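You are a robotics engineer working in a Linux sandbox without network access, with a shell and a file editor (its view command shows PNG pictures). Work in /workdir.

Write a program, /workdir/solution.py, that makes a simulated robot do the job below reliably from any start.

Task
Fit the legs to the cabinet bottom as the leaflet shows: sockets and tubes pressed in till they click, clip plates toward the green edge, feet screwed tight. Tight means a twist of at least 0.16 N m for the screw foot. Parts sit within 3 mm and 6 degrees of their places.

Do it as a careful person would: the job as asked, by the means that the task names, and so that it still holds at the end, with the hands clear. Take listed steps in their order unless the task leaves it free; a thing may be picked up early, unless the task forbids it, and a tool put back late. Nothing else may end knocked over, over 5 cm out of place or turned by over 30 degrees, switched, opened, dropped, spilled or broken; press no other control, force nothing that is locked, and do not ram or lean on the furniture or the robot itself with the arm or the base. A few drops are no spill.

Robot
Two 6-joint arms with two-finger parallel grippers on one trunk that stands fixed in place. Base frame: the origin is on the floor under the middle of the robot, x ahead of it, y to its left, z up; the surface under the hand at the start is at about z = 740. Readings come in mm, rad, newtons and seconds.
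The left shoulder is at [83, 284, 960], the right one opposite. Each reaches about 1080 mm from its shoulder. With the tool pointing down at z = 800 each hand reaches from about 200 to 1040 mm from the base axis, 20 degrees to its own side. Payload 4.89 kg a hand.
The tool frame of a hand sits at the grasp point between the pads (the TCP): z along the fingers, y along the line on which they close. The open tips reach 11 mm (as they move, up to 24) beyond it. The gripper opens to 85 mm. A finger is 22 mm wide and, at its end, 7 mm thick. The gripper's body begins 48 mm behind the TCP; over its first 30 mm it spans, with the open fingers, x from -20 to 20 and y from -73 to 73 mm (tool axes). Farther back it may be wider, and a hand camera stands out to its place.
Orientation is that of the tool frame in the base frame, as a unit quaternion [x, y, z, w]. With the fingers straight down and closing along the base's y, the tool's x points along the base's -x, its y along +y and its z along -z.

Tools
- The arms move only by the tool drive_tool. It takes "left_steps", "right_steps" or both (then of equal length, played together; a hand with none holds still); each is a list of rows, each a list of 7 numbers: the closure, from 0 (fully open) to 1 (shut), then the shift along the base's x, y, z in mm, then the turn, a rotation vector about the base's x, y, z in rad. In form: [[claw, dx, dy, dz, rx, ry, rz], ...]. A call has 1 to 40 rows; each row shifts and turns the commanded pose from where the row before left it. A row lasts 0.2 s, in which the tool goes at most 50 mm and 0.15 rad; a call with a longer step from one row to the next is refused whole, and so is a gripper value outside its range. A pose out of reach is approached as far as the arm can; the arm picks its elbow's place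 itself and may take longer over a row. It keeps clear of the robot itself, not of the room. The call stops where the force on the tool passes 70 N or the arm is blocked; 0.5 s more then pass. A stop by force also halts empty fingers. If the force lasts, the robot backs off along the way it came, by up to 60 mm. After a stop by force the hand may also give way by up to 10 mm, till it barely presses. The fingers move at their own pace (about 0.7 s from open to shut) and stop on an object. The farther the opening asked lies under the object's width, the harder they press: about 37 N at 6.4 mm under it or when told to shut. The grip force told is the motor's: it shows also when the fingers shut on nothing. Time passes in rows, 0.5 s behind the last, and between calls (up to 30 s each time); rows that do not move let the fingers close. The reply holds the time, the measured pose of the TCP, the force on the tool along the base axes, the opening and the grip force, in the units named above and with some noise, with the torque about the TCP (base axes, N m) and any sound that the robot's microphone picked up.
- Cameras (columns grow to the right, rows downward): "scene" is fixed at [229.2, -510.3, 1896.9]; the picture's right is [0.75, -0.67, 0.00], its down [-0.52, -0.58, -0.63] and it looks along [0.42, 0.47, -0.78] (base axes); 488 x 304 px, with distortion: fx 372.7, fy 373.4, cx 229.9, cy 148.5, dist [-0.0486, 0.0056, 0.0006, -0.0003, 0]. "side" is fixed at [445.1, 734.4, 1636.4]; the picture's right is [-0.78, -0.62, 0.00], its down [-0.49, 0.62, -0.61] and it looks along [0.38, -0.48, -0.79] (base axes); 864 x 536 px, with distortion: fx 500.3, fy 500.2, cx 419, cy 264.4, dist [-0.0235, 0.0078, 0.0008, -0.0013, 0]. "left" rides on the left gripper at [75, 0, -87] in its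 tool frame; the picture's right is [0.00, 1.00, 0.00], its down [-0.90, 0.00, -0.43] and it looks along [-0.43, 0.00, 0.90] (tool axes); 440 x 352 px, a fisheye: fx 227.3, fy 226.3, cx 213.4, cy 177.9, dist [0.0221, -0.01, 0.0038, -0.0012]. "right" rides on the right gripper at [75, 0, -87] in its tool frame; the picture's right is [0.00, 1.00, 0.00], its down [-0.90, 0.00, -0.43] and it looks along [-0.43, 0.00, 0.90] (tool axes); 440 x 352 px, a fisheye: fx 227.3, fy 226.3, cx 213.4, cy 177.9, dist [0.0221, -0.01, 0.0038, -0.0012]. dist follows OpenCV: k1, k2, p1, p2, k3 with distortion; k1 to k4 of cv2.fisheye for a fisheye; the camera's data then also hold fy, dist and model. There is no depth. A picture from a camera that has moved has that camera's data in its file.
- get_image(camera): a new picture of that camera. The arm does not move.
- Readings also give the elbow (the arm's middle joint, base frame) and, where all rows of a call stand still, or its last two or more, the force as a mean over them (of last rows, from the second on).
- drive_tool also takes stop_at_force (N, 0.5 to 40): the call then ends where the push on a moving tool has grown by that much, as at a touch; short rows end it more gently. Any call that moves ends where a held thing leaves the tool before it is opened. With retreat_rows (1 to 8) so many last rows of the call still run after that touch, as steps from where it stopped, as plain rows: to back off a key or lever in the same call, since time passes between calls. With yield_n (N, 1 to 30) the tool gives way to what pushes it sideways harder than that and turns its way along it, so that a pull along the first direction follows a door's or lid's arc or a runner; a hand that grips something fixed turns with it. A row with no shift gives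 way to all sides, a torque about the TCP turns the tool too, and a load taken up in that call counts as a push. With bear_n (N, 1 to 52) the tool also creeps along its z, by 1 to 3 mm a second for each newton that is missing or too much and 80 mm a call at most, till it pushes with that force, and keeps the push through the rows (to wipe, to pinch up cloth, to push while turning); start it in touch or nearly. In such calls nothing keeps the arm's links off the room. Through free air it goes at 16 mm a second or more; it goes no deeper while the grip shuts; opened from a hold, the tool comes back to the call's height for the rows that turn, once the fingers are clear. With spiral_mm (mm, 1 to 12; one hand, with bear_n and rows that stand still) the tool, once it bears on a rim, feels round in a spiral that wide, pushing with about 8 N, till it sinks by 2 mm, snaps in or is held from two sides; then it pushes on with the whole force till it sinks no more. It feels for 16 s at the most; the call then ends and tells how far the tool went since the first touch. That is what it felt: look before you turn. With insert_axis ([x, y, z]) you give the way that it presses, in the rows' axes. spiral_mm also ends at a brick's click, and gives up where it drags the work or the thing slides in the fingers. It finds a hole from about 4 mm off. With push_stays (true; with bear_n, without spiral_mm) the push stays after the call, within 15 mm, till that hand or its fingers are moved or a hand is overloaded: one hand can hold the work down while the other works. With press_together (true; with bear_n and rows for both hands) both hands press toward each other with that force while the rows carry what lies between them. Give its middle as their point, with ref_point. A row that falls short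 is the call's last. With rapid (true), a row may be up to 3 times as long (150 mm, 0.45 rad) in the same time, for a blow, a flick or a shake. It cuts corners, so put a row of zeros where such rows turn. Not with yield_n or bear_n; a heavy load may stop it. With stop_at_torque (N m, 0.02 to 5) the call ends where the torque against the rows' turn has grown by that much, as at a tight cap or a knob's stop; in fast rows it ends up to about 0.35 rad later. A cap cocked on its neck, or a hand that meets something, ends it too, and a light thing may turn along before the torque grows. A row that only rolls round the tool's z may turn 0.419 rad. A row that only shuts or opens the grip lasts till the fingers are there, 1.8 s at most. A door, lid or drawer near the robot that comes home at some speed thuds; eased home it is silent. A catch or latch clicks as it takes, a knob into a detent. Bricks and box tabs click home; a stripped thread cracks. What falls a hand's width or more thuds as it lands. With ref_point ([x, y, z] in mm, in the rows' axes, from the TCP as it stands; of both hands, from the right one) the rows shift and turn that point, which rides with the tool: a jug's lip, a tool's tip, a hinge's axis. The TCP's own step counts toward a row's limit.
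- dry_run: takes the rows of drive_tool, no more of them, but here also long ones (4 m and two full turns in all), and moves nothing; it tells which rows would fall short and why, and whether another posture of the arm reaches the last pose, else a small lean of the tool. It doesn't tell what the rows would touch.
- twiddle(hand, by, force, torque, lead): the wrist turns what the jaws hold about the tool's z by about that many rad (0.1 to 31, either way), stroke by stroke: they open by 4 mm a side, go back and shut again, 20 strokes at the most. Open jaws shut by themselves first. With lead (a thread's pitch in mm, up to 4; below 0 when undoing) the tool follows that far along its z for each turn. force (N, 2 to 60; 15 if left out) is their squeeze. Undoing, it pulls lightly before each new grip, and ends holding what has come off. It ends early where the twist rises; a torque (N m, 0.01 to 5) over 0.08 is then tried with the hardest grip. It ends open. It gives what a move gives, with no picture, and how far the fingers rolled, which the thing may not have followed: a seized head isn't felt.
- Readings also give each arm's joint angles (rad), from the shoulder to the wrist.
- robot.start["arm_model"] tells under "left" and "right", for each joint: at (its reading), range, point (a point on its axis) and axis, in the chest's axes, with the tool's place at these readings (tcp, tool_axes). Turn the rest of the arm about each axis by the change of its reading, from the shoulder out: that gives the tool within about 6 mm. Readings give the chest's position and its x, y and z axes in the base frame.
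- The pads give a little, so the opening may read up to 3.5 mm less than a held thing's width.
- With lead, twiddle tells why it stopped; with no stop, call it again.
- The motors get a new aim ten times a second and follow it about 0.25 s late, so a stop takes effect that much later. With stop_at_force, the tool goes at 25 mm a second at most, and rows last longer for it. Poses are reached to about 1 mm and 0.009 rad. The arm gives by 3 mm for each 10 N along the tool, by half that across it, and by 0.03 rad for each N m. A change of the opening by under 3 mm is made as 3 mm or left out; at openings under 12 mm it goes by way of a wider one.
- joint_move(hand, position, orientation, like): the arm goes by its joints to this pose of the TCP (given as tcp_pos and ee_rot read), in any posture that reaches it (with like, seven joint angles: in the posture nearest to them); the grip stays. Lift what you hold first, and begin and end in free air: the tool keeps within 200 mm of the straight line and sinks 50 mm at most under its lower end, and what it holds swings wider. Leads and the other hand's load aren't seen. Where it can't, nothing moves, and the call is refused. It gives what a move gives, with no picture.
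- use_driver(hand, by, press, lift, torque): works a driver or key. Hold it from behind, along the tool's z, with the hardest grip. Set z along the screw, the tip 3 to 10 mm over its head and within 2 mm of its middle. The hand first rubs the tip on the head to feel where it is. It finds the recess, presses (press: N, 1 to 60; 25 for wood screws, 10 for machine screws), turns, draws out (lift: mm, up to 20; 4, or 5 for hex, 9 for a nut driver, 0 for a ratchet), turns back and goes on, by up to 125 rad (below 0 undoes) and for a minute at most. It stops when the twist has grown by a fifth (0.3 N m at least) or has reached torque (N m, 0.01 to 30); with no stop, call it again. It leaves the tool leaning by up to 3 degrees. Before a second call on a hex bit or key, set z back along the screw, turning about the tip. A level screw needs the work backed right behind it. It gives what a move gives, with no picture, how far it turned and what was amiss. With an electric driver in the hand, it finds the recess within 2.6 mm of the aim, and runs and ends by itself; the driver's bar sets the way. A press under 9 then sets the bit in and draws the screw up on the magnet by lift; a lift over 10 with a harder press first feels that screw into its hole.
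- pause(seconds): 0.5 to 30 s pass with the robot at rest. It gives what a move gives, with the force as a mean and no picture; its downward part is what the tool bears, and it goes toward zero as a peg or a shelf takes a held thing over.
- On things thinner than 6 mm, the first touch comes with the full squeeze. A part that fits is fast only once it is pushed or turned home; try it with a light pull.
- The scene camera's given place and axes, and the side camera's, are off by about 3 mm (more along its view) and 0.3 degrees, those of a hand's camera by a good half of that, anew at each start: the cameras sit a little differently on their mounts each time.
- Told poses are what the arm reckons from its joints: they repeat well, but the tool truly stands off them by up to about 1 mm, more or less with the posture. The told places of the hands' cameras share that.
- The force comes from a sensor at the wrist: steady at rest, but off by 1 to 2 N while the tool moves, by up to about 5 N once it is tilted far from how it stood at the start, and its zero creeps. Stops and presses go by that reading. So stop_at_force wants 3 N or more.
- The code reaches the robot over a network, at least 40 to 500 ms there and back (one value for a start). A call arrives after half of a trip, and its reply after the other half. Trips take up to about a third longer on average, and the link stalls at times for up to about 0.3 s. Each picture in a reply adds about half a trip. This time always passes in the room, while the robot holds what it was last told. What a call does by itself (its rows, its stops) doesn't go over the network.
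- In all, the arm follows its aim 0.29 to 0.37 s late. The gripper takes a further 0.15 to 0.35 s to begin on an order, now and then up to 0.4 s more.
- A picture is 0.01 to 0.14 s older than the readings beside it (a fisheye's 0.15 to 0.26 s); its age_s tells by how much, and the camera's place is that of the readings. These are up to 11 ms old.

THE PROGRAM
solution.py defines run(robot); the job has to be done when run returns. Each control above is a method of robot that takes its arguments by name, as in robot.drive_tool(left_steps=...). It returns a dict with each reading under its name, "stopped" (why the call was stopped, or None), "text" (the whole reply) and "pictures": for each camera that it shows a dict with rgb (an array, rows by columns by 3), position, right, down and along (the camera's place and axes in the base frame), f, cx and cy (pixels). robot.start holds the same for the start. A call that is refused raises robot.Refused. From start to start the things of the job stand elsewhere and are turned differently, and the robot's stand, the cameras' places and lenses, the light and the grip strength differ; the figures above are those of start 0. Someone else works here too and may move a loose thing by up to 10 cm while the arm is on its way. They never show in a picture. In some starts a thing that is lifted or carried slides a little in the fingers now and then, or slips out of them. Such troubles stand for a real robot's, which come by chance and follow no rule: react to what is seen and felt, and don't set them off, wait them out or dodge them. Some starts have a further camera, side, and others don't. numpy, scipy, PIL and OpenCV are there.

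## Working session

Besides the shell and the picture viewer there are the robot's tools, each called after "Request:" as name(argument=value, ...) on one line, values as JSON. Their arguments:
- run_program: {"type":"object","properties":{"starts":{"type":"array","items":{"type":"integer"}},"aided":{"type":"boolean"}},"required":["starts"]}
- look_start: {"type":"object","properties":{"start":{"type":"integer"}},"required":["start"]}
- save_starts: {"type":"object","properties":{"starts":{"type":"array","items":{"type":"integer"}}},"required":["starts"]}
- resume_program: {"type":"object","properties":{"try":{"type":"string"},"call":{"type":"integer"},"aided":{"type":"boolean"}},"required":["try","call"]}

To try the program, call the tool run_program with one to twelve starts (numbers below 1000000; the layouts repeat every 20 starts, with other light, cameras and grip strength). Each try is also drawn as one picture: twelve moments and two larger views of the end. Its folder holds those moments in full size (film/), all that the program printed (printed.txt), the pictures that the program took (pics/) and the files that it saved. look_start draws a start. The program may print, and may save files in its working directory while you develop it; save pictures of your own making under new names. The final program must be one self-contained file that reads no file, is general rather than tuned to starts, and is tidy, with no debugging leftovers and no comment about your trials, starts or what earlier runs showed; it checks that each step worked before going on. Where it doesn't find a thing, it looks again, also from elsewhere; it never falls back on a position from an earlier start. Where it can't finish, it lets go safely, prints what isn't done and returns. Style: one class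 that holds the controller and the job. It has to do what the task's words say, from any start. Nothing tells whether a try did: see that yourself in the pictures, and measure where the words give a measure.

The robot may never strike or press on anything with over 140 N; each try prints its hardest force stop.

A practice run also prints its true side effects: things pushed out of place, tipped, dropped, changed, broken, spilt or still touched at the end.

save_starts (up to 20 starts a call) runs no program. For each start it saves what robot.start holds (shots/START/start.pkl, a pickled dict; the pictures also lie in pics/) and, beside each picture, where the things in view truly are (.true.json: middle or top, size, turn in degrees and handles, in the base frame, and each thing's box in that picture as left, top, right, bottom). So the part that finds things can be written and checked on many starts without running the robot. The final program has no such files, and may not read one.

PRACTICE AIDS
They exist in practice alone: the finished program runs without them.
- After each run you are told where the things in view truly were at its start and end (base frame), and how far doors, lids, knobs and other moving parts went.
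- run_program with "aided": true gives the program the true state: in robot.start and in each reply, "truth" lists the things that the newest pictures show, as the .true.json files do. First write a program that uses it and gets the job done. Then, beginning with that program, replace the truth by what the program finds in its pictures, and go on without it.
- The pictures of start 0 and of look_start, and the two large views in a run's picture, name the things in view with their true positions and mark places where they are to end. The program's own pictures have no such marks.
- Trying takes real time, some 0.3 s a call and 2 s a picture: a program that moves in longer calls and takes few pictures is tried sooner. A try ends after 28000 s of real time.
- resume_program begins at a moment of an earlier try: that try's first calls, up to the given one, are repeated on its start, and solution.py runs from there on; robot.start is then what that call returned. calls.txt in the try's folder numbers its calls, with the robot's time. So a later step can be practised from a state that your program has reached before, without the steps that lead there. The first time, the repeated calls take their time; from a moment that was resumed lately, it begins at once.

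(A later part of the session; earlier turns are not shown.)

```bash
cd /workdir; ls -la src dev; cat src/00_head.py src/05_init.py src/10_geom.py
```

```text
dev:
total 28
drwxr-xr-x 2 agent agent 4096 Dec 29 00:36 .
drwxr-xr-x 8 agent agent 4096 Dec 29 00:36 ..
-rw-r--r-- 1 agent agent 3096 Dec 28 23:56 base.py
-rw-r--r-- 1 agent agent 2060 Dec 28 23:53 geo.py
-rw-r--r-- 1 agent agent  722 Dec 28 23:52 grid.py
-rw-r--r-- 1 agent agent  907 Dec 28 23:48 mont.py
-rw-r--r-- 1 agent agent 2965 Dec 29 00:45 off.py

src:
total 60
drwxr-xr-x 2 agent agent  4096 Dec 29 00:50 .
drwxr-xr-x 8 agent agent  4096 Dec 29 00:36 ..
-rw-r--r-- 1 agent agent  2900 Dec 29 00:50 00_head.py
-rw-r--r-- 1 agent agent  1616 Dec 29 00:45 05_init.py
-rw-r--r-- 1 agent agent  3443 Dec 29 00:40 10_geom.py
-rw-r--r-- 1 agent agent  9787 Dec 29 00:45 20_see.py
-rw-r--r-- 1 agent agent  4697 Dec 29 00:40 30_panel.py
-rw-r--r-- 1 agent agent  7695 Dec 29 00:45 40_parts.py
-rw-r--r-- 1 agent agent 11453 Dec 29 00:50 50_plan.py
"""Fits four legs to a cabinet bottom: sockets, tubes, kickboard clips, feet.

Lengths are in mm, angles in rad, forces in N. A hand pose is [x, y, z, yaw, pitch]: the jaws close along a level
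line, yaw turns the hand about the vertical and pitch leans the fingers forward. A part's frame has its origin
under it on its axis, with z along that axis.
"""
from types import SimpleNamespace

import cv2
import numpy as np
from scipy.spatial.transform import Rotation

UP = np.array([0.0, 0.0, 1.0])
DEG = np.pi / 180
HANDS = ("left", "right")
TABLE_GUESS = 740.0
FULL_OPENING = 85.0
CAMERA_MOUNT = {"position": (75, 0, -87), "right": (0, 1, 0), "down": (-0.9, 0, -0.43), "along": (-0.43, 0, 0.9)}
EDGE_BIAS = 0.4
LEAST_GAP = 2.5
TRAVEL_GAP = 14.0
FLOOR_BONUS = 10.0
TIP_GAP = 2.0
LEAST_SLACK = 6.0
APPROACH = 70.0
LEAVE = 50.0
LIFT = 25.0
RELEASE = 18.0
HOVER = 18.0
GRASP_PITCHES = np.array([-65, -55, -45, -35, -25, -15, -8, 0, 5, 10, 15, 20, 25, 30, 35, 40, 45, 50, 55, 60, 65]) * DEG
MOST_PITCH = 68 * DEG
WALL_ROOM = 18.0
LEAFLET_LEAN = 27 * DEG
LEAFLET_HEIGHT = 310.0

# The cabinet bottom in its own frame: origin in the middle of its top face, green edge toward -x.
PANEL_HALF = np.array([133.0, 250.0])
PANEL_THICKNESS = 18.0
GREEN_WIDTH = 6.0
LEG_SPOTS = {"rear left": (83.0, 190.0), "front left": (-81.0, 190.0),
             "rear right": (83.0, -190.0), "front right": (-81.0, -190.0)}
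PEG_PATTERN = np.array([[20.0, 20.0], [-20.0, 20.0], [-20.0, -20.0], [20.0, -20.0]])

# Shapes are unions of rounded boxes: x, y, yaw, half length, half width, corner radius, bottom, top.
# In the leaflet's order. The pads close on the anchor, where the part has that width, and go past it by the bite, but
# not under the ledge. Over the panel's top, the part first meets its leg at the entry and ends at the seat.
PARTS = {
    "socket": {"anchor": (0, 0, 29), "width": 41.5, "bite": 18, "ledge": 15, "entry": 0, "seat": -10},
    "tube": {"anchor": (0, 0, 100), "width": 33.5, "bite": 17, "ledge": 0, "entry": 30, "seat": 6},
    "clip": {"anchor": (-28, 0, 9), "width": 44, "bite": 18, "ledge": 0, "entry": 130, "seat": 30},
    "foot": {"anchor": (0, 0, 33), "width": 56, "bite": 13, "ledge": 0, "entry": 130, "seat": 110},
}
SHAPES = {
    "panel": [(0, 0, 0, *PANEL_HALF, 0, -PANEL_THICKNESS, 0)],
    "socket": [(0, 0, 0, 28, 28, 0, 10, 15), (0, 0, 0, 0, 0, 20.5, 15, 40)]
    + [(x, y, 0, 0, 0, 3.3, 0, 10) for x, y in PEG_PATTERN],
    "tube": [(0, 0, 0, 0, 0, 16, 0, 88), (0, 0, 0, 0, 0, 17, 88, 124)],
    "clip": [(-28, 0, 0, 2, 22, 0, 0, 18), (-22, 0, 0, 5, 9, 0, 0, 18)]
    + [(18.5 * np.cos(a), 18.5 * np.sin(a), a, 1.5, 5.3, 0, 0, 18) for a in np.arange(60, 301, 30) * DEG],
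    "foot": [(0, 0, 0, 0, 0, 28, 26, 40), (0, 0, 0, 0, 0, 20, 0, 26)],
}


class LegFitter:
    """Controller and job in one: it sees with the hand cameras, plans with a model of the cell and feels its way."""

    def __init__(self, robot):
        self.robot = robot
        self.reply = robot.start
        self.table = TABLE_GUESS
        self.table_span = self.panel = None
        self.walls, self.stands, self.loose = [], [], []
        self.legs = [SimpleNamespace(name=name, spot=np.array(spot), fitted=[]) for name, spot in LEG_SPOTS.items()]
        self.arms = {hand: self.read_arm(hand) for hand in HANDS}
        for hand in HANDS:
            self.take_aim(hand)

    def read_arm(self, hand):
        """An arm's state, with its link lengths taken from the robot's own model."""
        start = self.robot.start
        model, chest = start["arm_model"][hand], np.array(start["chest axes"], float)
        points = np.array([*model["point"], model["tcp"]]) @ chest + start["chest position"]
        axes = np.array(model["axis"]) @ chest
        wrist = points[6] + axes[6] * ((points[5] - points[6]) @ axes[6])
        normal = axes[1] * np.sign(np.cross(points[4] - points[0], axes[1])[2])
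        upper, fore = (np.linalg.norm(np.cross(points[b] - points[a], normal)) for a, b in ((1, 3), (3, 4)))
        return SimpleNamespace(
            base=points[0], upper=upper, fore=fore, offset=(wrist - points[0]) @ normal,
            link=abs((wrist - points[4]) @ axes[5]), length=np.linalg.norm(points[7] - wrist),
            roll_limit=model["range"][6][1], opening=start[hand + "_width"], claw=0.0, held=None, parked=False,
            mount=np.array(CAMERA_MOUNT["position"], float), wood=np.array([200.0, 170.0, 130.0]),
            bias=np.zeros(3), pictures=0, pose=np.zeros(5), aim=None, landings=0)

    # ------------------------------------------------------------------ geometry

    @staticmethod
    def about_z(angle):
        c, s = np.cos(angle), np.sin(angle)
        return np.array([[c, -s, 0.0], [s, c, 0.0], [0.0, 0.0, 1.0]])

    @staticmethod
    def wrap(angle, period=2 * np.pi):
        return (angle + period / 2) % period - period / 2

    @staticmethod
    def tool_axes(pose):
        """Rotation matrices of hand poses; their columns are the tool's x, y and z."""
        cy, sy, cp, sp = np.cos(pose[..., 3]), np.sin(pose[..., 3]), np.cos(pose[..., 4]), np.sin(pose[..., 4])
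        rows = [[-cp * cy, -sy, sp * cy], [-cp * sy, cy, sp * sy], [-sp, 0 * sp, -cp]]
        return np.stack([np.stack(row, -1) for row in rows], -2)

    @staticmethod
    def tip_reach(opening):
        """How far the fingertips stand beyond the TCP."""
        return np.sqrt(57.0 ** 2 - (opening / 2 - 6.5) ** 2) - 33.3

    @staticmethod
    def make(kind, pos, rot, shape=None):
        shape = np.array(SHAPES[kind] if shape is None else shape, float)
        return SimpleNamespace(kind=kind, pos=np.array(pos, float), rot=np.array(rot, float), shape=shape)

    def corners(self, box, sides=32):
        """Vertices of one rounded box of a shape."""
        x, y, yaw, half_x, half_y, radius, bottom, top = box
        count = sides if radius else 4
        angle = (np.arange(count) + 0.5) * 2 * np.pi / count
        ring = np.stack([np.cos(angle), np.sin(angle), 0 * angle], 1)
        ring = (np.sign(ring) * [half_x, half_y, 0] + radius * ring) @ self.about_z(yaw).T + [x, y, 0]
        return np.vstack([ring + bottom * UP, ring + top * UP])

    @staticmethod
    def distance(thing, points):
        """Signed distance from points to a thing."""
        local = (points - thing.pos) @ thing.rot
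        nearest = np.inf
        for x, y, yaw, half_x, half_y, radius, bottom, top in thing.shape:
            dx, dy = local[..., 0] - x, local[..., 1] - y
            u = np.abs(dx * np.cos(yaw) + dy * np.sin(yaw)) - half_x
            v = np.abs(dy * np.cos(yaw) - dx * np.sin(yaw)) - half_y
            side = np.hypot(np.maximum(u, 0), np.maximum(v, 0)) + np.minimum(np.maximum(u, v), 0) - radius
            end = np.abs(local[..., 2] - (bottom + top) / 2) - (top - bottom) / 2
            gap = np.hypot(np.maximum(side, 0), np.maximum(end, 0)) + np.minimum(np.maximum(side, end), 0)
            nearest = np.minimum(nearest, gap)
        return nearest

    @staticmethod
    def middle(thing):
        return thing.pos + thing.rot[:, 2] * (thing.shape[:, 6].min() + thing.shape[:, 7].max()) / 2

    def jaws(self, tcp, tool, opening):
        """The gripper as its camera sees it, extruded along the closing line: four boxes of fingertips, then links."""
        gap, tip = opening / 2, self.tip_reach(opening)
        half = [(tip - 19, 6.6, 13.3, 3.7, gap - 0.1, gap + 6.2), (tip - 26.3, 7, 11, 3, gap + 5, gap + 10),
                (tip - 46, 11, 7, 0, gap, gap + 15), (-78, 12, 27, 0, gap + 8, 56 + 0.22 * opening)]
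        half += [(z, 19, 5, 0, y - 5, y + 8) for z, y in np.linspace([tip - 54, gap + 4], [-72, 16], 4)]
        half += [(-75, 20, 21, 0, 0, 30)]
        shape = [(0, z, 0, wide, long, radius, *sorted((side * inner, side * outer)))
                 for z, wide, long, radius, inner, outer in half for side in (-1, 1)]
        return self.make("jaws", tcp, tool[:, [0, 2, 1]] * [1, 1, -1], shape)
```

```bash
cd /workdir; cat src/20_see.py src/30_panel.py
```

```text
    # ------------------------------------------------------------------ pictures

    @staticmethod
    def camera_axes(picture):
        u, _, v = np.linalg.svd(np.array([picture["right"], picture["down"], picture["along"]], float).T)
        return u @ v

    def make_view(self, hand, picture):
        """Wraps a hand camera's picture with its calibrated place and the maps that the searches use."""
        arm = self.arms[hand]
        tool = self.camera_axes(picture) @ self.camera_axes(CAMERA_MOUNT).T
        tcp = np.asarray(picture["position"], float) - tool @ CAMERA_MOUNT["position"]
        view = SimpleNamespace(picture=picture, tool=tool, tcp=tcp, origin=tcp + tool @ arm.mount,
                               axes=self.camera_axes(picture))
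        rgb = cv2.GaussianBlur(np.asarray(picture["rgb"], np.float32), (0, 0), 0.7)
        rows, columns = np.indices(rgb.shape[:2])
        view.lit = np.hypot(columns - picture["cx"], rows - picture["cy"]) < 1.07 * picture["f"]
        view.seen = view.lit & ~self.paint(view, self.jaws(tcp, tool, arm.opening), 4)
        red, green, blue = np.moveaxis(rgb, 2, 0)
        woody = view.seen & (red > 1.25 * blue) & (red > green) & (red > 0.55 * np.percentile(red[view.seen], 95))
        if woody.sum() > 3000:
            arm.wood = np.median(rgb[woody], axis=0)
        red, green, blue = np.moveaxis(rgb / arm.wood.astype(np.float32), 2, 0)
        view.light = (red + green) / 2
        view.warm = (1.45 * red - blue) / 0.45
        view.wood = (blue < 1.15 * red) & (red > 0.45) & (green < 1.1 * red)
        view.green = (green > 1.3 * red) & (green > 0.93 * blue) & (green > 0.3)
        bare = np.maximum((view.warm - 0.25) / 0.35, (view.light - 0.95) / 0.15)
        view.solid = np.clip(1 - bare, 0, 1)
        return view

    @staticmethod
    def project(view, points):
        lens, local = view.picture, (points - view.origin) @ view.axes
        radius = np.maximum(np.hypot(local[..., 0], local[..., 1]), 1e-9)
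        angle = np.arctan2(radius, local[..., 2])
        bent = angle * np.polyval([*lens["dist"][3::-1], 1], np.minimum(angle, 1.3) ** 2)
        return local[..., :2] * (bent / radius)[..., None] * [lens["f"], lens["fy"]] + [lens["cx"], lens["cy"]]

    @staticmethod
    def on_level(view, pixels, height):
        """Where the rays through these pixels meet a level plane."""
        lens = view.picture
        flat = (pixels - [lens["cx"], lens["cy"]]) / [lens["f"], lens["fy"]]
        bent = angle = np.maximum(np.linalg.norm(flat, axis=-1, keepdims=True), 1e-9)
        for _ in range(6):
            angle = bent / np.polyval([*lens["dist"][3::-1], 1], angle ** 2)
        rays = np.concatenate([flat * np.sin(angle) / bent, np.cos(angle)], -1) @ view.axes.T
        return view.origin + rays * (height - view.origin[2]) / np.minimum(rays[..., 2:], -1e-3)

    @staticmethod
    def sample(image, pixels):
        grid = pixels.reshape(len(pixels), -1, 2).astype(np.float32)
        values = cv2.remap(np.asarray(image, np.float32), grid[..., 0], grid[..., 1], cv2.INTER_LINEAR)
        return values.reshape(pixels.shape[:-1])

    def paint(self, view, thing, margin):
        """The pixels that a thing covers, widened by a margin."""
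        mask = np.zeros(view.lit.shape, np.uint8)
        for box in thing.shape:
            corners = self.corners(box, 16)
            bottom, top = np.split(corners, 2)
            points = np.vstack([corners, (bottom + top) / 2]) @ thing.rot.T + thing.pos
            cv2.fillConvexPoly(mask, cv2.convexHull(self.project(view, points).round().astype(np.int32)), 1)
        return cv2.dilate(mask, cv2.getStructuringElement(cv2.MORPH_ELLIPSE, (2 * margin + 1,) * 2)) > 0

    def outline(self, view, thing):
        """Points on a thing's silhouette, about 3 pixels apart, with their pixels and outward normals."""
        eye = (view.origin - thing.pos) @ thing.rot
        ahead = (self.middle(thing) - view.origin) @ thing.rot
        ahead /= np.linalg.norm(ahead)
        across = np.cross(view.axes[:, 1] @ thing.rot, ahead)
        across /= np.linalg.norm(across)
        basis = np.stack([across, np.cross(ahead, across), ahead], 1)

        def flatten(points):
            local = (points - eye) @ basis
            return view.picture["f"] * local[:, :2] / np.maximum(local[:, 2:], 1.0)

        points, tangents, owners, hulls = [], [], [], []
        for number, box in enumerate(thing.shape):
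            corners = self.corners(box)
            ring = corners[cv2.convexHull(flatten(corners).astype(np.float32), returnPoints=False)[:, 0]]
            flat = flatten(ring)
            edges, steps = np.roll(flat, -1, 0) - flat, np.roll(ring, -1, 0) - ring
            lengths = np.maximum(np.linalg.norm(edges, axis=1), 1e-6)
            normals = np.stack([edges[:, 1], -edges[:, 0]], 1) / lengths[:, None]
            hulls.append((normals, (normals * flat).sum(1)))
            ends = np.cumsum(lengths)
            marks = np.arange(1.5, ends[-1], max(3.0, ends[-1] / 400))
            edge = np.searchsorted(ends, marks)
            points.append(ring[edge] + steps[edge] * (1 - (ends[edge] - marks) / lengths[edge])[:, None])
            tangents.append(steps[edge] / lengths[edge, None])
            owners.append(np.full(len(edge), number))
        points, tangents, owners = np.vstack(points), np.vstack(tangents), np.concatenate(owners)
        flat, keep = flatten(points), np.ones(len(points), bool)
        for number, (normals, offsets) in enumerate(hulls):
            keep &= (owners == number) | ((flat @ normals.T - offsets).max(1) > np.where(owners < number, -0.3, 0.3))
        points, tangents = points[keep] @ thing.rot.T + thing.pos, tangents[keep] @ thing.rot.T
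        pixels = self.project(view, points)
        along = self.project(view, points + 0.1 * tangents) - pixels
        return points, pixels, np.stack([along[:, 1], -along[:, 0]], 1) / np.linalg.norm(along, axis=1)[:, None]

    def find_edges(self, image, pixels, normals, reach):
        """For each outline point the way along its normal to the best step from dark to light, and its size."""
        steps = np.arange(-reach - 1.5, reach + 1.6, 0.5)
        profiles = self.sample(image, pixels[:, None] + steps[:, None] * normals[:, None])
        rise, where = profiles[:, 4:] - profiles[:, :-4], steps[2:-2]
        peaks = (rise[:, 1:-1] >= rise[:, :-2]) & (rise[:, 1:-1] > rise[:, 2:])
        best = (rise[:, 1:-1] * peaks * np.exp(-0.5 * (where[1:-1] / reach) ** 2)).argmax(1)
        row = np.arange(len(best))
        before, peak, after = rise[row, best], rise[row, best + 1], rise[row, best + 2]
        shift = 0.25 * (after - before) / np.maximum(2 * peak - before - after, 1e-6)
        return where[best + 1] + np.clip(shift, -0.5, 0.5), peak * peaks[row, best]

    def fit(self, thing, views, freedom, reaches=(6, 4, 3, 2, 2)):
        """Moves a thing till its silhouette lies on the edges in the views; returns the share that does.

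        Each row of freedom is a way that it may move (shift, turn), as large as that move is likely to be."""
        freedom = np.asarray(freedom, float)
        total, share = np.zeros(len(freedom) + 1), 0.0
        for reach in reaches:
            centre = self.middle(thing)
            slopes, misses, sizes = [], [], []
            for view in views:
                points, pixels, normals = self.outline(view, thing)
                seen = self.sample(view.seen, pixels) > 0.99
                if seen.sum() < 8:
                    continue
                points, pixels, normals = points[seen], pixels[seen], normals[seen]
                image = view.light + view.warm if thing.kind == "clip" else view.light
                miss, size = self.find_edges(image, pixels, normals, reach)
                moves = freedom[:, None, :3] + np.cross(freedom[:, None, 3:], points - centre)
                slope = ((self.project(view, points + 0.01 * moves) - pixels) * normals).sum(2).T / 0.01
                slopes.append(np.column_stack([slope, np.full(len(slope), EDGE_BIAS)]))
                misses.append(miss - total[-1] * EDGE_BIAS)
                sizes.append(size)
            if not slopes:
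                return 0.0
            slope, miss, size = np.vstack(slopes), np.concatenate(misses), np.concatenate(sizes)
            trust, step = np.clip((size - 0.03) / 0.1, 0, 1), np.zeros(len(total))
            for width in (reach, reach / 2, reach / 4):
                weight = trust / (1 + ((miss - slope @ step) / width) ** 2) ** 2
                step = np.linalg.solve(slope.T * weight @ slope + np.eye(len(total)), slope.T * weight @ miss - total)
            total += step
            move = step[:-1] @ freedom
            turn = Rotation.from_rotvec(move[3:]).as_matrix()
            thing.pos, thing.rot = centre + turn @ (thing.pos - centre) + move[:3], turn @ thing.rot
            share = float(np.mean(trust * np.exp(-((miss - slope @ step) / 0.9) ** 2)))
            thing.bias = total[-1] * EDGE_BIAS
        return share

    def calibrate(self, hand, views):
        """Finds how the camera sits on the hand from where its pictures show the open fingertips."""
        arm, first = self.arms[hand], views[0]
        tips, links = (self.jaws(first.tcp, first.tool, arm.opening) for _ in range(2))
        tips.shape, links.shape = tips.shape[:4], links.shape[4:]
        seen = first.lit & ~self.paint(first, links, 10)
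        stack = [SimpleNamespace(**{**vars(first), "seen": seen, "light": view.light}) for view in views]
        share = self.fit(tips, stack, 2.0 * np.eye(6)[:3], (12, 8, 5, 3, 2, 2))
        if share > 0.4:
            arm.mount = (first.origin - tips.pos) @ first.tool
        self.dbg = tips, stack[0]
        return share

    # ------------------------------------------------------------------ the panel

    def hole_marks(self, view):
        """Pixel centres of the small dark dots on white ground."""
        ground = cv2.morphologyEx(view.light, cv2.MORPH_CLOSE, cv2.getStructuringElement(cv2.MORPH_ELLIPSE, (19, 19)))
        depth = 1 - view.light / np.maximum(ground, 0.05)
        count, labels, stats, _ = cv2.connectedComponentsWithStats(((depth > 0.17) & view.seen).astype(np.uint8))
        marks = []
        for label in range(1, count):
            left, top, width, height, area = stats[label]
            if min(left, top) < 3 or max(width, height) > 24 or area < max(5, 0.55 * width * height):
                continue
            window = np.s_[top - 3:top + height + 3, left - 3:left + width + 3]
            own = labels[window] == label
            if not view.seen[window].all() or np.any(labels[window][~own]) or depth[window].max() < 0.28:
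                continue
            weight = np.clip(depth[window] / depth[window].max() - 0.3, 0, 0.4) * own
            rows, columns = np.indices(weight.shape)
            marks.append([np.average(columns, weights=weight) + left - 3, np.average(rows, weights=weight) + top - 3])
        return np.reshape(marks, (-1, 2))

    def find_panel(self, views):
        """Places the panel by its green edge: the line that most green lies on, with white on one side of it."""
        points = np.vstack([self.on_level(view, np.argwhere(view.green & view.seen)[:, ::-1].astype(float),
                                          self.table + PANEL_THICKNESS) for view in views])
        points = points[np.linalg.norm(points[:, :2], axis=1) < 1400]
        if len(points) < 150:
            return False
        on_line = np.zeros(len(points), bool)
        for yaw in np.arange(0, 180, 0.5) * DEG:
            bins = np.round((points @ self.about_z(yaw)[:, 0] + 1400) / 4).astype(int)
            near = np.abs(bins - np.convolve(np.bincount(bins), np.ones(3), "same").argmax()) <= 2
            on_line = near if near.sum() > on_line.sum() else on_line
        points = points[on_line]
        along = np.r_[np.linalg.svd(points[:, :2] - points[:, :2].mean(0), full_matrices=False)[2][0], 0]
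        marks = np.sort(points @ along)
        counts = np.searchsorted(marks, marks + 2 * PANEL_HALF[1] + 6) - np.arange(len(marks))
        low, high = marks[counts.argmax()], marks[counts.argmax() + counts.max() - 1]
        if high - low < 2 * PANEL_HALF[1] - 25:
            return False
        edge = points.mean(0) + along * ((low + high) / 2 - points.mean(0) @ along)
        strip = edge + np.linspace(-220, 220, 23)[:, None] * along
        back = max((np.cross(along, UP), np.cross(UP, along)), key=lambda way: np.nanmean(
            self.stack_views(views, strip + 35 * way, [view.light - view.warm for view in views])))
        self.panel = self.make("panel", edge + back * (PANEL_HALF[0] - GREEN_WIDTH / 2),
                               self.about_z(np.arctan2(back[1], back[0])))
        return True

    def match_holes(self, views, spots, freedom, gates):
        """Moves the panel till the holes at these spots lie on the dots in the views; returns how many do.

        Freedom is how far it is likely to be off in x, y, z and yaw."""
        holes = np.array([[*(spot + peg), 0] for spot in spots for peg in PEG_PATTERN])
        marks, total, matched = [self.hole_marks(view) for view in views], np.zeros(4), 0
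        for gate in gates:
            points = holes @ self.panel.rot.T + self.panel.pos
            pivot, slopes, misses = points.mean(0), [], []
            for view, dots in zip(views, marks):
                for dot, point in zip(dots, self.on_level(view, dots, pivot[2])):
                    hole = points[np.linalg.norm(points - point, axis=1).argmin()]
                    if np.linalg.norm(hole - point) < gate:
                        moves = np.vstack([np.eye(3), np.cross(UP, hole - pivot)]) * np.array(freedom)[:, None]
                        slopes.append((self.project(view, hole + 0.01 * moves) - self.project(view, hole)).T / 0.01)
                        misses.append(dot - self.project(view, hole))
            matched = len(slopes)
            if matched < 2:
                return 0
            slope, miss = np.vstack(slopes) / 0.4, np.concatenate(misses) / 0.4
            step = np.linalg.solve(slope.T @ slope + np.eye(4), slope.T @ miss - total)
            total += step
            turn = self.about_z(step[3] * freedom[3])
            self.panel.pos = pivot + turn @ (self.panel.pos - pivot) + step[:3] * freedom[:3]
            self.panel.rot = turn @ self.panel.rot
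        return matched
```

```bash
cd /workdir; cat src/40_parts.py src/50_plan.py
```

```text
    # ------------------------------------------------------------------ the table and what is on it

    def floor_under(self, points, margin=0.0):
        """Height of the panel or the table under these points."""
        on_panel = np.all(np.abs((points - self.panel.pos) @ self.panel.rot)[..., :2] < PANEL_HALF + margin, axis=-1)
        return np.where(on_panel, self.panel.pos[2], self.table)

    def grid(self, centre, half, cell):
        x, y = np.meshgrid(*(np.arange(-h, h, cell) + c for c, h in zip(centre, half)), indexing="ij")
        points = np.stack([x, y, 0 * x], -1)
        points[..., 2] = self.floor_under(points)
        return points

    def stack_views(self, views, points, images):
        """What each view's image holds at these points; NaN where the view doesn't show them."""
        layers = []
        for view, image in zip(views, images):
            pixels = self.project(view, points)
            layers.append(np.where(self.sample(view.seen, pixels) > 0.99, self.sample(image, pixels), np.nan))
        return np.array(layers)

    def map_room(self, views):
        """Finds the table's extent and the leaflet; the arms keep out of the unknown room beside the table."""
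        points = self.grid(self.panel.pos[:2], (600, 900), 5.0)
        wood = (self.stack_views(views, points, [view.wood for view in views]) > 0.9).any(0)
        flat = cv2.medianBlur((wood | (self.distance(self.panel, points) < 10)).astype(np.uint8), 5)
        labels = cv2.connectedComponents(flat)[1]
        top = labels == labels[labels.shape[0] // 2, labels.shape[1] // 2]
        self.table_span = np.array([np.percentile([row[mask, axis][end] for row, mask in zip(rows, masks) if mask.any()], 50 - 25 * side)
                                    for end, side in ((0, 1), (-1, -1))
                                    for axis, rows, masks in ((0, points.swapaxes(0, 1), top.T), (1, points, top))]).reshape(2, 2)
        (near, right), (far, left) = self.table_span
        self.walls = [self.make("wall", [(near + far) / 2, y, self.table], np.eye(3),
                                [(0, 0, 0, (far - near) / 2 + 150, 200, 0, -300, 1000)])
                      for y in (right - WALL_ROOM - 200, left + WALL_ROOM + 200)]
        inside = np.all((points[..., :2] > self.table_span[0] + 10) & (points[..., :2] < self.table_span[1] - 10), -1)
        covered = inside & ~top & (self.distance(self.panel, points) > 10)
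        bulk = cv2.morphologyEx(covered.astype(np.uint8), cv2.MORPH_OPEN, np.ones((7, 7)))
        count, labels, stats, _ = cv2.connectedComponentsWithStats(bulk)
        self.stands = []
        self.dbg = covered, wood
        for label in range(1, count):
            if stats[label, cv2.CC_STAT_AREA] * 25 < 30000:
                continue
            blob = labels == label
            front = np.array([column[mask][0] for column, mask in zip(points.swapaxes(0, 1), blob.T) if mask.any()])
            core = front[len(front) // 5:-len(front) // 5]
            rot = self.about_z(-np.arctan(np.polyfit(core[:, 1], core[:, 0], 1)[0]))
            local = (points[blob] - core.mean(0)) @ rot
            sides = np.percentile(local[local[:, 0] < 60, 1], [0, 100])
            lean = Rotation.from_rotvec([0, LEAFLET_LEAN, 0]).as_matrix()
            self.stands.append(self.make("leaflet", core.mean(0), rot @ lean,
                                         [(100, sides.mean(), 0, 106, np.ptp(sides) / 2 + 8, 0, -20, LEAFLET_HEIGHT)]))

    def rest_poses(self, kind):
        """The ways in which a part may rest on a level top, as parts resting about the origin."""
        yaws = {"socket": np.arange(0, 90, 15), "clip": np.arange(0, 360, 15)}.get(kind, [0])
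        poses = [self.make(kind, [0, 0, 0], self.about_z(yaw * DEG)) for yaw in yaws]
        if kind == "tube":
            for yaw in np.arange(0, 180, 12) * DEG:
                rot = self.about_z(yaw) @ Rotation.from_rotvec([0, np.pi / 2, 0]).as_matrix()
                poses.append(self.make(kind, 16.6 * UP - 62 * rot[:, 2], rot))
        return poses

    def on_top(self, thing, shift, turn):
        """The freedom of a thing that rests on a level top."""
        round_about_up = thing.kind in ("tube", "foot") and abs(thing.rot[2, 2]) > 0.9
        return np.diag([shift, shift, 0.7, 0, 0, 0 if round_about_up else turn])[[0, 1, 2, 5]]

    def propose(self, views, points, kinds):
        """Parts that may stand on this grid, by how well the space that is solid in all views matches them."""
        cell = points[1, 0, 0] - points[0, 0, 0]
        solid = [view.solid for view in views]
        slices = {z: np.fmin.reduce(self.stack_views(views, points + z * UP, solid)) for z in (13, 30, 70, 110)}
        grey = self.stack_views(views, points + 17 * UP, [view.solid * np.clip(view.light / 0.25 - 1.5, 0, 1) for view in views])
        grey = np.nansum(grey, 0) / np.maximum(np.isfinite(grey).sum(0), 1)
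        offsets = np.arange(-30, 31) * cell
        patch = np.stack([*np.meshgrid(offsets, offsets, indexing="ij"), np.zeros((61, 61))], -1)
        free = np.all((points[..., :2] > self.table_span[0] + 10) & (points[..., :2] < self.table_span[1] - 10), -1)
        for stand in self.stands:
            free &= self.distance(stand, points) > 5
        found = []
        for kind in kinds:
            poses, scores = self.rest_poses(kind), []
            for pose in poses:
                levels = []
                for z, image in ({17: grey} if kind == "clip" else slices).items():
                    gap = self.distance(pose, patch + z * UP)
                    core, band = gap < 0, (gap > 4) & (gap < 10)
                    if core.any():
                        kernel = core / core.sum() - 0.7 * band / band.sum()
                        levels.append(cv2.filter2D(np.nan_to_num(image).astype(np.float32), -1, kernel.astype(np.float32)))
                scores.append(np.mean(levels, 0))
            for group in {round(pose.rot[2, 2]) for pose in poses}:
                members = [i for i, pose in enumerate(poses) if round(pose.rot[2, 2]) == group]
                stack = np.array([scores[i] for i in members])
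                best = stack.max(0) * free
                peaks = (best == cv2.dilate(best, np.ones((13, 13)))) & (best > (0.12 if kind == "clip" else 0.42))
                for i, j in sorted(np.argwhere(peaks), key=lambda at: -best[at[0], at[1]])[:16]:
                    pose = poses[members[stack[:, i, j].argmax()]]
                    found.append(self.make(kind, points[i, j] + pose.pos, pose.rot))
                    found[-1].score = best[i, j]
        return found

    def near_views(self, thing, views):
        """The few views that show a thing best."""
        def cost(view):
            middle = self.middle(thing)
            hidden = self.sample(view.seen, self.project(view, middle[None]))[0] < 0.99
            return np.linalg.norm(middle - view.origin) + 1000 * hidden
        return [view for view in sorted(views, key=cost)[:4] if cost(view) < 600]

    def find_parts(self, views, centre, half, kinds=tuple(PARTS)):
        """The loose parts that the views show about this centre."""
        candidates = self.propose(views, self.grid(centre[:2], half, 2.5), kinds)
        for thing in candidates:
            thing.share = self.fit(thing, self.near_views(thing, views), self.on_top(thing, 5, 0.2))
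        self.dbg = candidates
        found = []
        for thing in sorted(candidates, key=lambda thing: -thing.share):
            if thing.share > 0.4 and all(np.linalg.norm((self.middle(thing) - self.middle(other))[:2]) > 32 for other in found):
                found.append(thing)
        return found

    # ------------------------------------------------------------------ planning

    def seated(self, kind, leg, height=None):
        """A part as it sits on a leg, or at another height over the panel on that leg's axis."""
        local = [*leg.spot, PARTS[kind]["seat"] if height is None else height]
        return self.make(kind, self.panel.pos + self.panel.rot @ local, self.panel.rot)

    def hand_spheres(self, opening):
        """Spheres (x, y, z, radius) that cover the hand, in its tool frame."""
        gap, tip, outer = opening / 2, self.tip_reach(opening), 54 + 0.22 * opening
        quarter = [(7.5, gap + 3.5, tip - 3.5, 3.5), (2.5, gap + 3.5, tip - 3.5, 3.5), (5.5, gap + 5.5, tip - 13, 5.5),
                   (5.5, gap + 5.5, tip - 23, 5.5), (5.5, gap + 6, tip - 33, 6), (7, gap + 8, tip - 45, 9),
                   (12, gap / 2 + 10, -55, 8), (5, (gap + outer) / 2, -52, 11), (5, outer - 10, -56, 11),
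                   (5, outer - 14, -80, 13), (8, 9, -60, 12), (6, 24, -70, 15)]
        spheres = [(x * a, y * b, z, radius) for x, y, z, radius in quarter for a in (-1, 1) for b in (-1, 1)]
        return np.array(spheres + [(0, 0, -110, 42), (0, 0, -150, 42), (0, 0, -195, 44), (82, 0, -100, 24),
                                   (54, 0, -104, 20), (-42, -9, -101, 22), (-42, 9, -101, 22)])

    def posture(self, hand, poses):
        """The reach that is left at these poses (below 0 where they can't be taken) and spheres along the arm."""
        arm, tool = self.arms[hand], self.tool_axes(poses)
        wrist = poses[:, :3] - arm.length * tool[:, :, 2] - arm.base
        radius = np.maximum(np.hypot(wrist[:, 0], wrist[:, 1]), 200)
        azimuth = np.arctan2(wrist[:, 1], wrist[:, 0]) - np.arcsin(arm.offset / radius)
        normal = np.stack([-np.sin(azimuth), np.cos(azimuth), 0 * azimuth], 1)
        link = np.cross(tool[:, :, 2], normal)
        bend = np.maximum(np.linalg.norm(link, axis=1), 1e-6)
        link /= bend[:, None]
        joint = wrist - arm.link * link - arm.offset * normal
        span = np.linalg.norm(joint, axis=1)
        roll = np.arctan2(-(link * tool[:, :, 1]).sum(1), -(link * tool[:, :, 0]).sum(1))
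        roll = poses[:, 3] - azimuth + self.wrap(roll - poses[:, 3] + azimuth)
        slack = np.minimum(arm.upper + arm.fore - span, span - 220)
        slack = np.where((np.abs(roll) < arm.roll_limit - 0.12) & (bend > 0.45), slack, -1.0)
        along = (arm.upper ** 2 - arm.fore ** 2 + span ** 2) / (2 * span)
        rise = np.sqrt(np.maximum(arm.upper ** 2 - along ** 2, 0))
        elbow = (along[:, None] * joint + rise[:, None] * np.cross(joint, normal)) / span[:, None]
        centres = [wrist, wrist - arm.link * link, joint + 0.45 * arm.offset * normal, joint - 0.1 * arm.offset * normal]
        centres += [joint + (elbow - joint) * share for share in (0.2, 0.4, 0.6, 0.8, 1.0)]
        return slack, np.stack(centres, 1) + arm.base, np.array([54, 50, 42, 41, 40, 40, 42, 48, 60])

    def clearance(self, hand, poses, opening, grip=None, loose=None):
        """The least gap from arm, hand and gripped part to the cell at each pose, and the reach that is left."""
        poses = np.reshape(poses, (-1, 5))
        slack, centres, radii = self.posture(hand, poses)
        spheres = self.hand_spheres(opening)
        if grip is not None:
            points = np.vstack([self.corners(box, 8) for box in grip.shape[:2]])
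            points = np.vstack([points, points * [1, 1, 0.5]]) @ grip.rot.T + grip.pos
            spheres = np.vstack([spheres, np.column_stack([points, np.ones(len(points))])])
        centres = np.hstack([centres, poses[:, None, :3] + spheres[:, :3] @ self.tool_axes(poses).swapaxes(1, 2)])
        radii = np.broadcast_to(np.r_[radii, spheres[:, 3]], centres.shape[:2])
        floor = self.table if self.panel is None else self.floor_under(centres, 8)
        gaps = centres[..., 2] - floor - radii + FLOOR_BONUS
        for thing in self.walls + self.stands:
            gaps = np.minimum(gaps, self.distance(thing, centres) - radii)
        fitted = [self.seated(kind, leg) for leg in self.legs for kind in leg.fitted]
        for thing in fitted + (self.loose if loose is None else loose):
            near = np.linalg.norm(centres - self.middle(thing), axis=2) - radii < 100
            gaps[near] = np.minimum(gaps[near], self.distance(thing, centres[near]) - radii[near])
        return gaps.min(1), slack

    @staticmethod
    def strain(gap, slack):
        """What it costs to come this close to things and to the end of the arm's reach."""
        cost = np.maximum(14 - gap, 0) ** 2 / 40 + np.maximum(28 - slack, 0) ** 2 / 100
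        return np.where((gap > LEAST_GAP) & (slack > LEAST_SLACK), cost, np.inf)

    @staticmethod
    def line(start, end, step, turn=0.125):
        """Poses from the start (left out) to the end, in steps of at most this length and turn."""
        change = end - start
        count = int(np.ceil(max(np.linalg.norm(change[:3]) / step, np.hypot(*change[3:]) / turn, 1e-6)))
        return start + change * np.arange(1, count + 1)[:, None] / count

    def shifted(self, pose, shift=(0, 0, 0), back=0.0):
        """A pose moved by a shift, and back along its own fingers."""
        moved = np.array(pose, float)
        moved[..., :3] += np.asarray(shift) - back * self.tool_axes(moved)[..., 2]
        return moved

    def route(self, hand, goal):
        """Corner poses of the lowest clear way to a goal: up, across and down."""
        arm = self.arms[hand]
        start, gap = arm.pose, self.clearance(hand, [arm.pose, goal], arm.opening, arm.held)[0]
        home = np.r_[arm.base[0] + 560, arm.base[1] * 0.2 if hand == "right" else arm.base[1]]
        for room in (TRAVEL_GAP, LEAST_GAP):
            for pull in (0, 0.15, 0.5):
                for rise in (0, 15, 30, 50, 75, 100, 130, 170, 220):
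                    height = max(start[2], goal[2]) + rise
                    ends = [np.r_[pose[:2], height, pose[3:]] for pose in (start, goal)]
                    inner = [np.r_[pose[:2] + pull * (home - pose[:2]), pose[2:]] for pose in ends]
                    for corners in ([ends[0], *inner, ends[1], goal], [*inner, goal])[:2 if pull else 1]:
                        stretches = [self.line(a, b, 12) for a, b in zip([start] + corners, corners)]
                        needs = [min(room, gap[0] - 1)] + [room] * (len(corners) - 2) + [min(room, gap[1] - 1)]
                        gaps, slack = self.clearance(hand, np.vstack(stretches), arm.opening, arm.held)
                        if slack[1:].min() > LEAST_SLACK / 2 and np.all(gaps > np.repeat(needs, [len(s) for s in stretches])):
                            return corners
        return None

    def grasps(self, part):
        """Hand poses that take a part: the jaws close across its axis, the fingertips stay off what is under them."""
        spec, axis = PARTS[part.kind], part.rot[:, 2]
        if axis[2] ** 2 < 0.5:
            yaws = np.arctan2(axis[1], axis[0]) + np.pi * np.arange(-2, 3)
        else:
            step = {"socket": np.pi / 2, "clip": np.pi}.get(part.kind, 10 * DEG)
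            yaws = np.arctan2(part.rot[1, 0], part.rot[0, 0]) + step * np.arange(-2 * np.pi // step, 2 * np.pi // step + 1)
        anchor = part.pos + part.rot @ spec["anchor"]
        floor = max(self.floor_under(anchor), part.pos[2] + spec["ledge"] if axis[2] > 0.9 else 0) + TIP_GAP
        poses = np.array([[*anchor, yaw, pitch] for yaw in yaws[np.abs(yaws) < 3.6] for pitch in GRASP_PITCHES])
        bite = np.minimum(spec["bite"], (anchor[2] - floor - 11 * np.abs(np.sin(poses[:, 4]))) / np.cos(poses[:, 4]))
        poses[:, :3] += (bite - self.tip_reach(spec["width"]))[:, None] * self.tool_axes(poses)[:, :, 2]
        return poses[bite > -2]

    def in_hand(self, part, tcp, tool):
        return self.make(part.kind, (part.pos - tcp) @ tool, tool.T @ part.rot)

    def in_room(self, grip, tcp, tool):
        return self.make(grip.kind, tcp + tool @ grip.pos, tool @ grip.rot)

    def holds_at(self, grip, target):
        """Hand poses that stand the gripped part upright at a target, in each turn that is as good as the target's."""
        pitch = np.arctan2(-grip.rot[0, 2], -grip.rot[2, 2])
        level = self.tool_axes(np.array([0, 0, 0, 0, pitch])) @ grip.rot
        step = {"socket": np.pi / 2, "clip": 2 * np.pi}.get(grip.kind, 10 * DEG)
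        yaw = np.arctan2(target.rot[1, 0], target.rot[0, 0]) - np.arctan2(level[1, 0], level[0, 0])
        yaws = self.wrap(yaw, step) + step * np.arange(-20, 21)
        poses = np.array([[*target.pos, yaw, pitch] for yaw in yaws[np.abs(yaws) < 3.6]])
        poses[:, :3] -= self.tool_axes(poses) @ grip.pos
        return poses

    def best_hold(self, hand, grip, target, rise, loose=None):
        """The cost and the hand pose of the best way to lower the gripped part by that much onto a target."""
        poses, width = self.holds_at(grip, target), PARTS[grip.kind]["width"]
        if abs(poses[0, 4]) > MOST_PITCH:
            return np.inf, poses[0]
        samples = [self.shifted(poses, share * rise * UP) for share in (0, 0.25, 0.5, 0.75, 1)]
        gap, slack = self.clearance(hand, samples, width, None, loose)
        cost = self.strain(gap.reshape(5, -1).min(0), slack.reshape(5, -1).min(0))
        gap, slack = self.clearance(hand, [poses, self.shifted(poses, back=LEAVE)], width + RELEASE, None, loose)
        cost += 0.3 * self.strain(gap.reshape(2, -1).min(0), slack.reshape(2, -1).min(0))
        arm = self.arms[hand]
        heading = np.arctan2(*(target.pos - arm.base)[1::-1]) / 2
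        cost += (poses[:, 3] - heading) ** 2 + (poses[0, 4] / 0.35) ** 2
        return cost.min(), poses[cost.argmin()]

    def best_grasp(self, hand, part, target, rise):
        """The cheapest way to take a part so that it can be lowered onto a target: cost, hand pose and opening."""
        poses, width = self.grasps(part), PARTS[part.kind]["width"]
        others = [thing for thing in self.loose if thing is not part]
        ways = []
        for spare, penalty in ((26, 0.0), (13, 1.0)):
            opening = min(width + spare, FULL_OPENING)
            samples = [self.shifted(poses, back=back) for back in np.linspace(0, APPROACH, 5)]
            gap, slack = self.clearance(hand, samples, opening, None, others)
            own = self.clearance(hand, samples, opening, None, [part])[0]
            gap = np.where(own > 1.5, gap, -1).reshape(5, -1).min(0)
            lifted = self.clearance(hand, self.shifted(poses, LIFT * UP), width, None, others)
            cost = self.strain(np.minimum(gap, lifted[0]), np.minimum(slack.reshape(5, -1).min(0), lifted[1]))
            cost += penalty + 0.4 * poses[:, 3] ** 2 + (poses[:, 4] / 0.5) ** 2 + (poses[:, 4] < 0)
            ways += [(c, pose, opening) for c, pose in zip(cost, poses) if np.isfinite(c)]
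        best, holds = (np.inf, None, None), {}
        for cost, pose, opening in sorted(ways, key=lambda way: way[0]):
            if cost >= best[0]:
                break
            grip = self.in_hand(part, pose[:3], self.tool_axes(pose))
            key = tuple(np.round(np.r_[grip.rot[:, 2], grip.rot[:, 0] * (part.kind == "clip")], 2))
            if key not in holds:
                holds[key] = self.best_hold(hand, grip, target, rise, others)[0]
            best = min(best, (cost + holds[key], pose, opening), key=lambda way: way[0])
        return best
```

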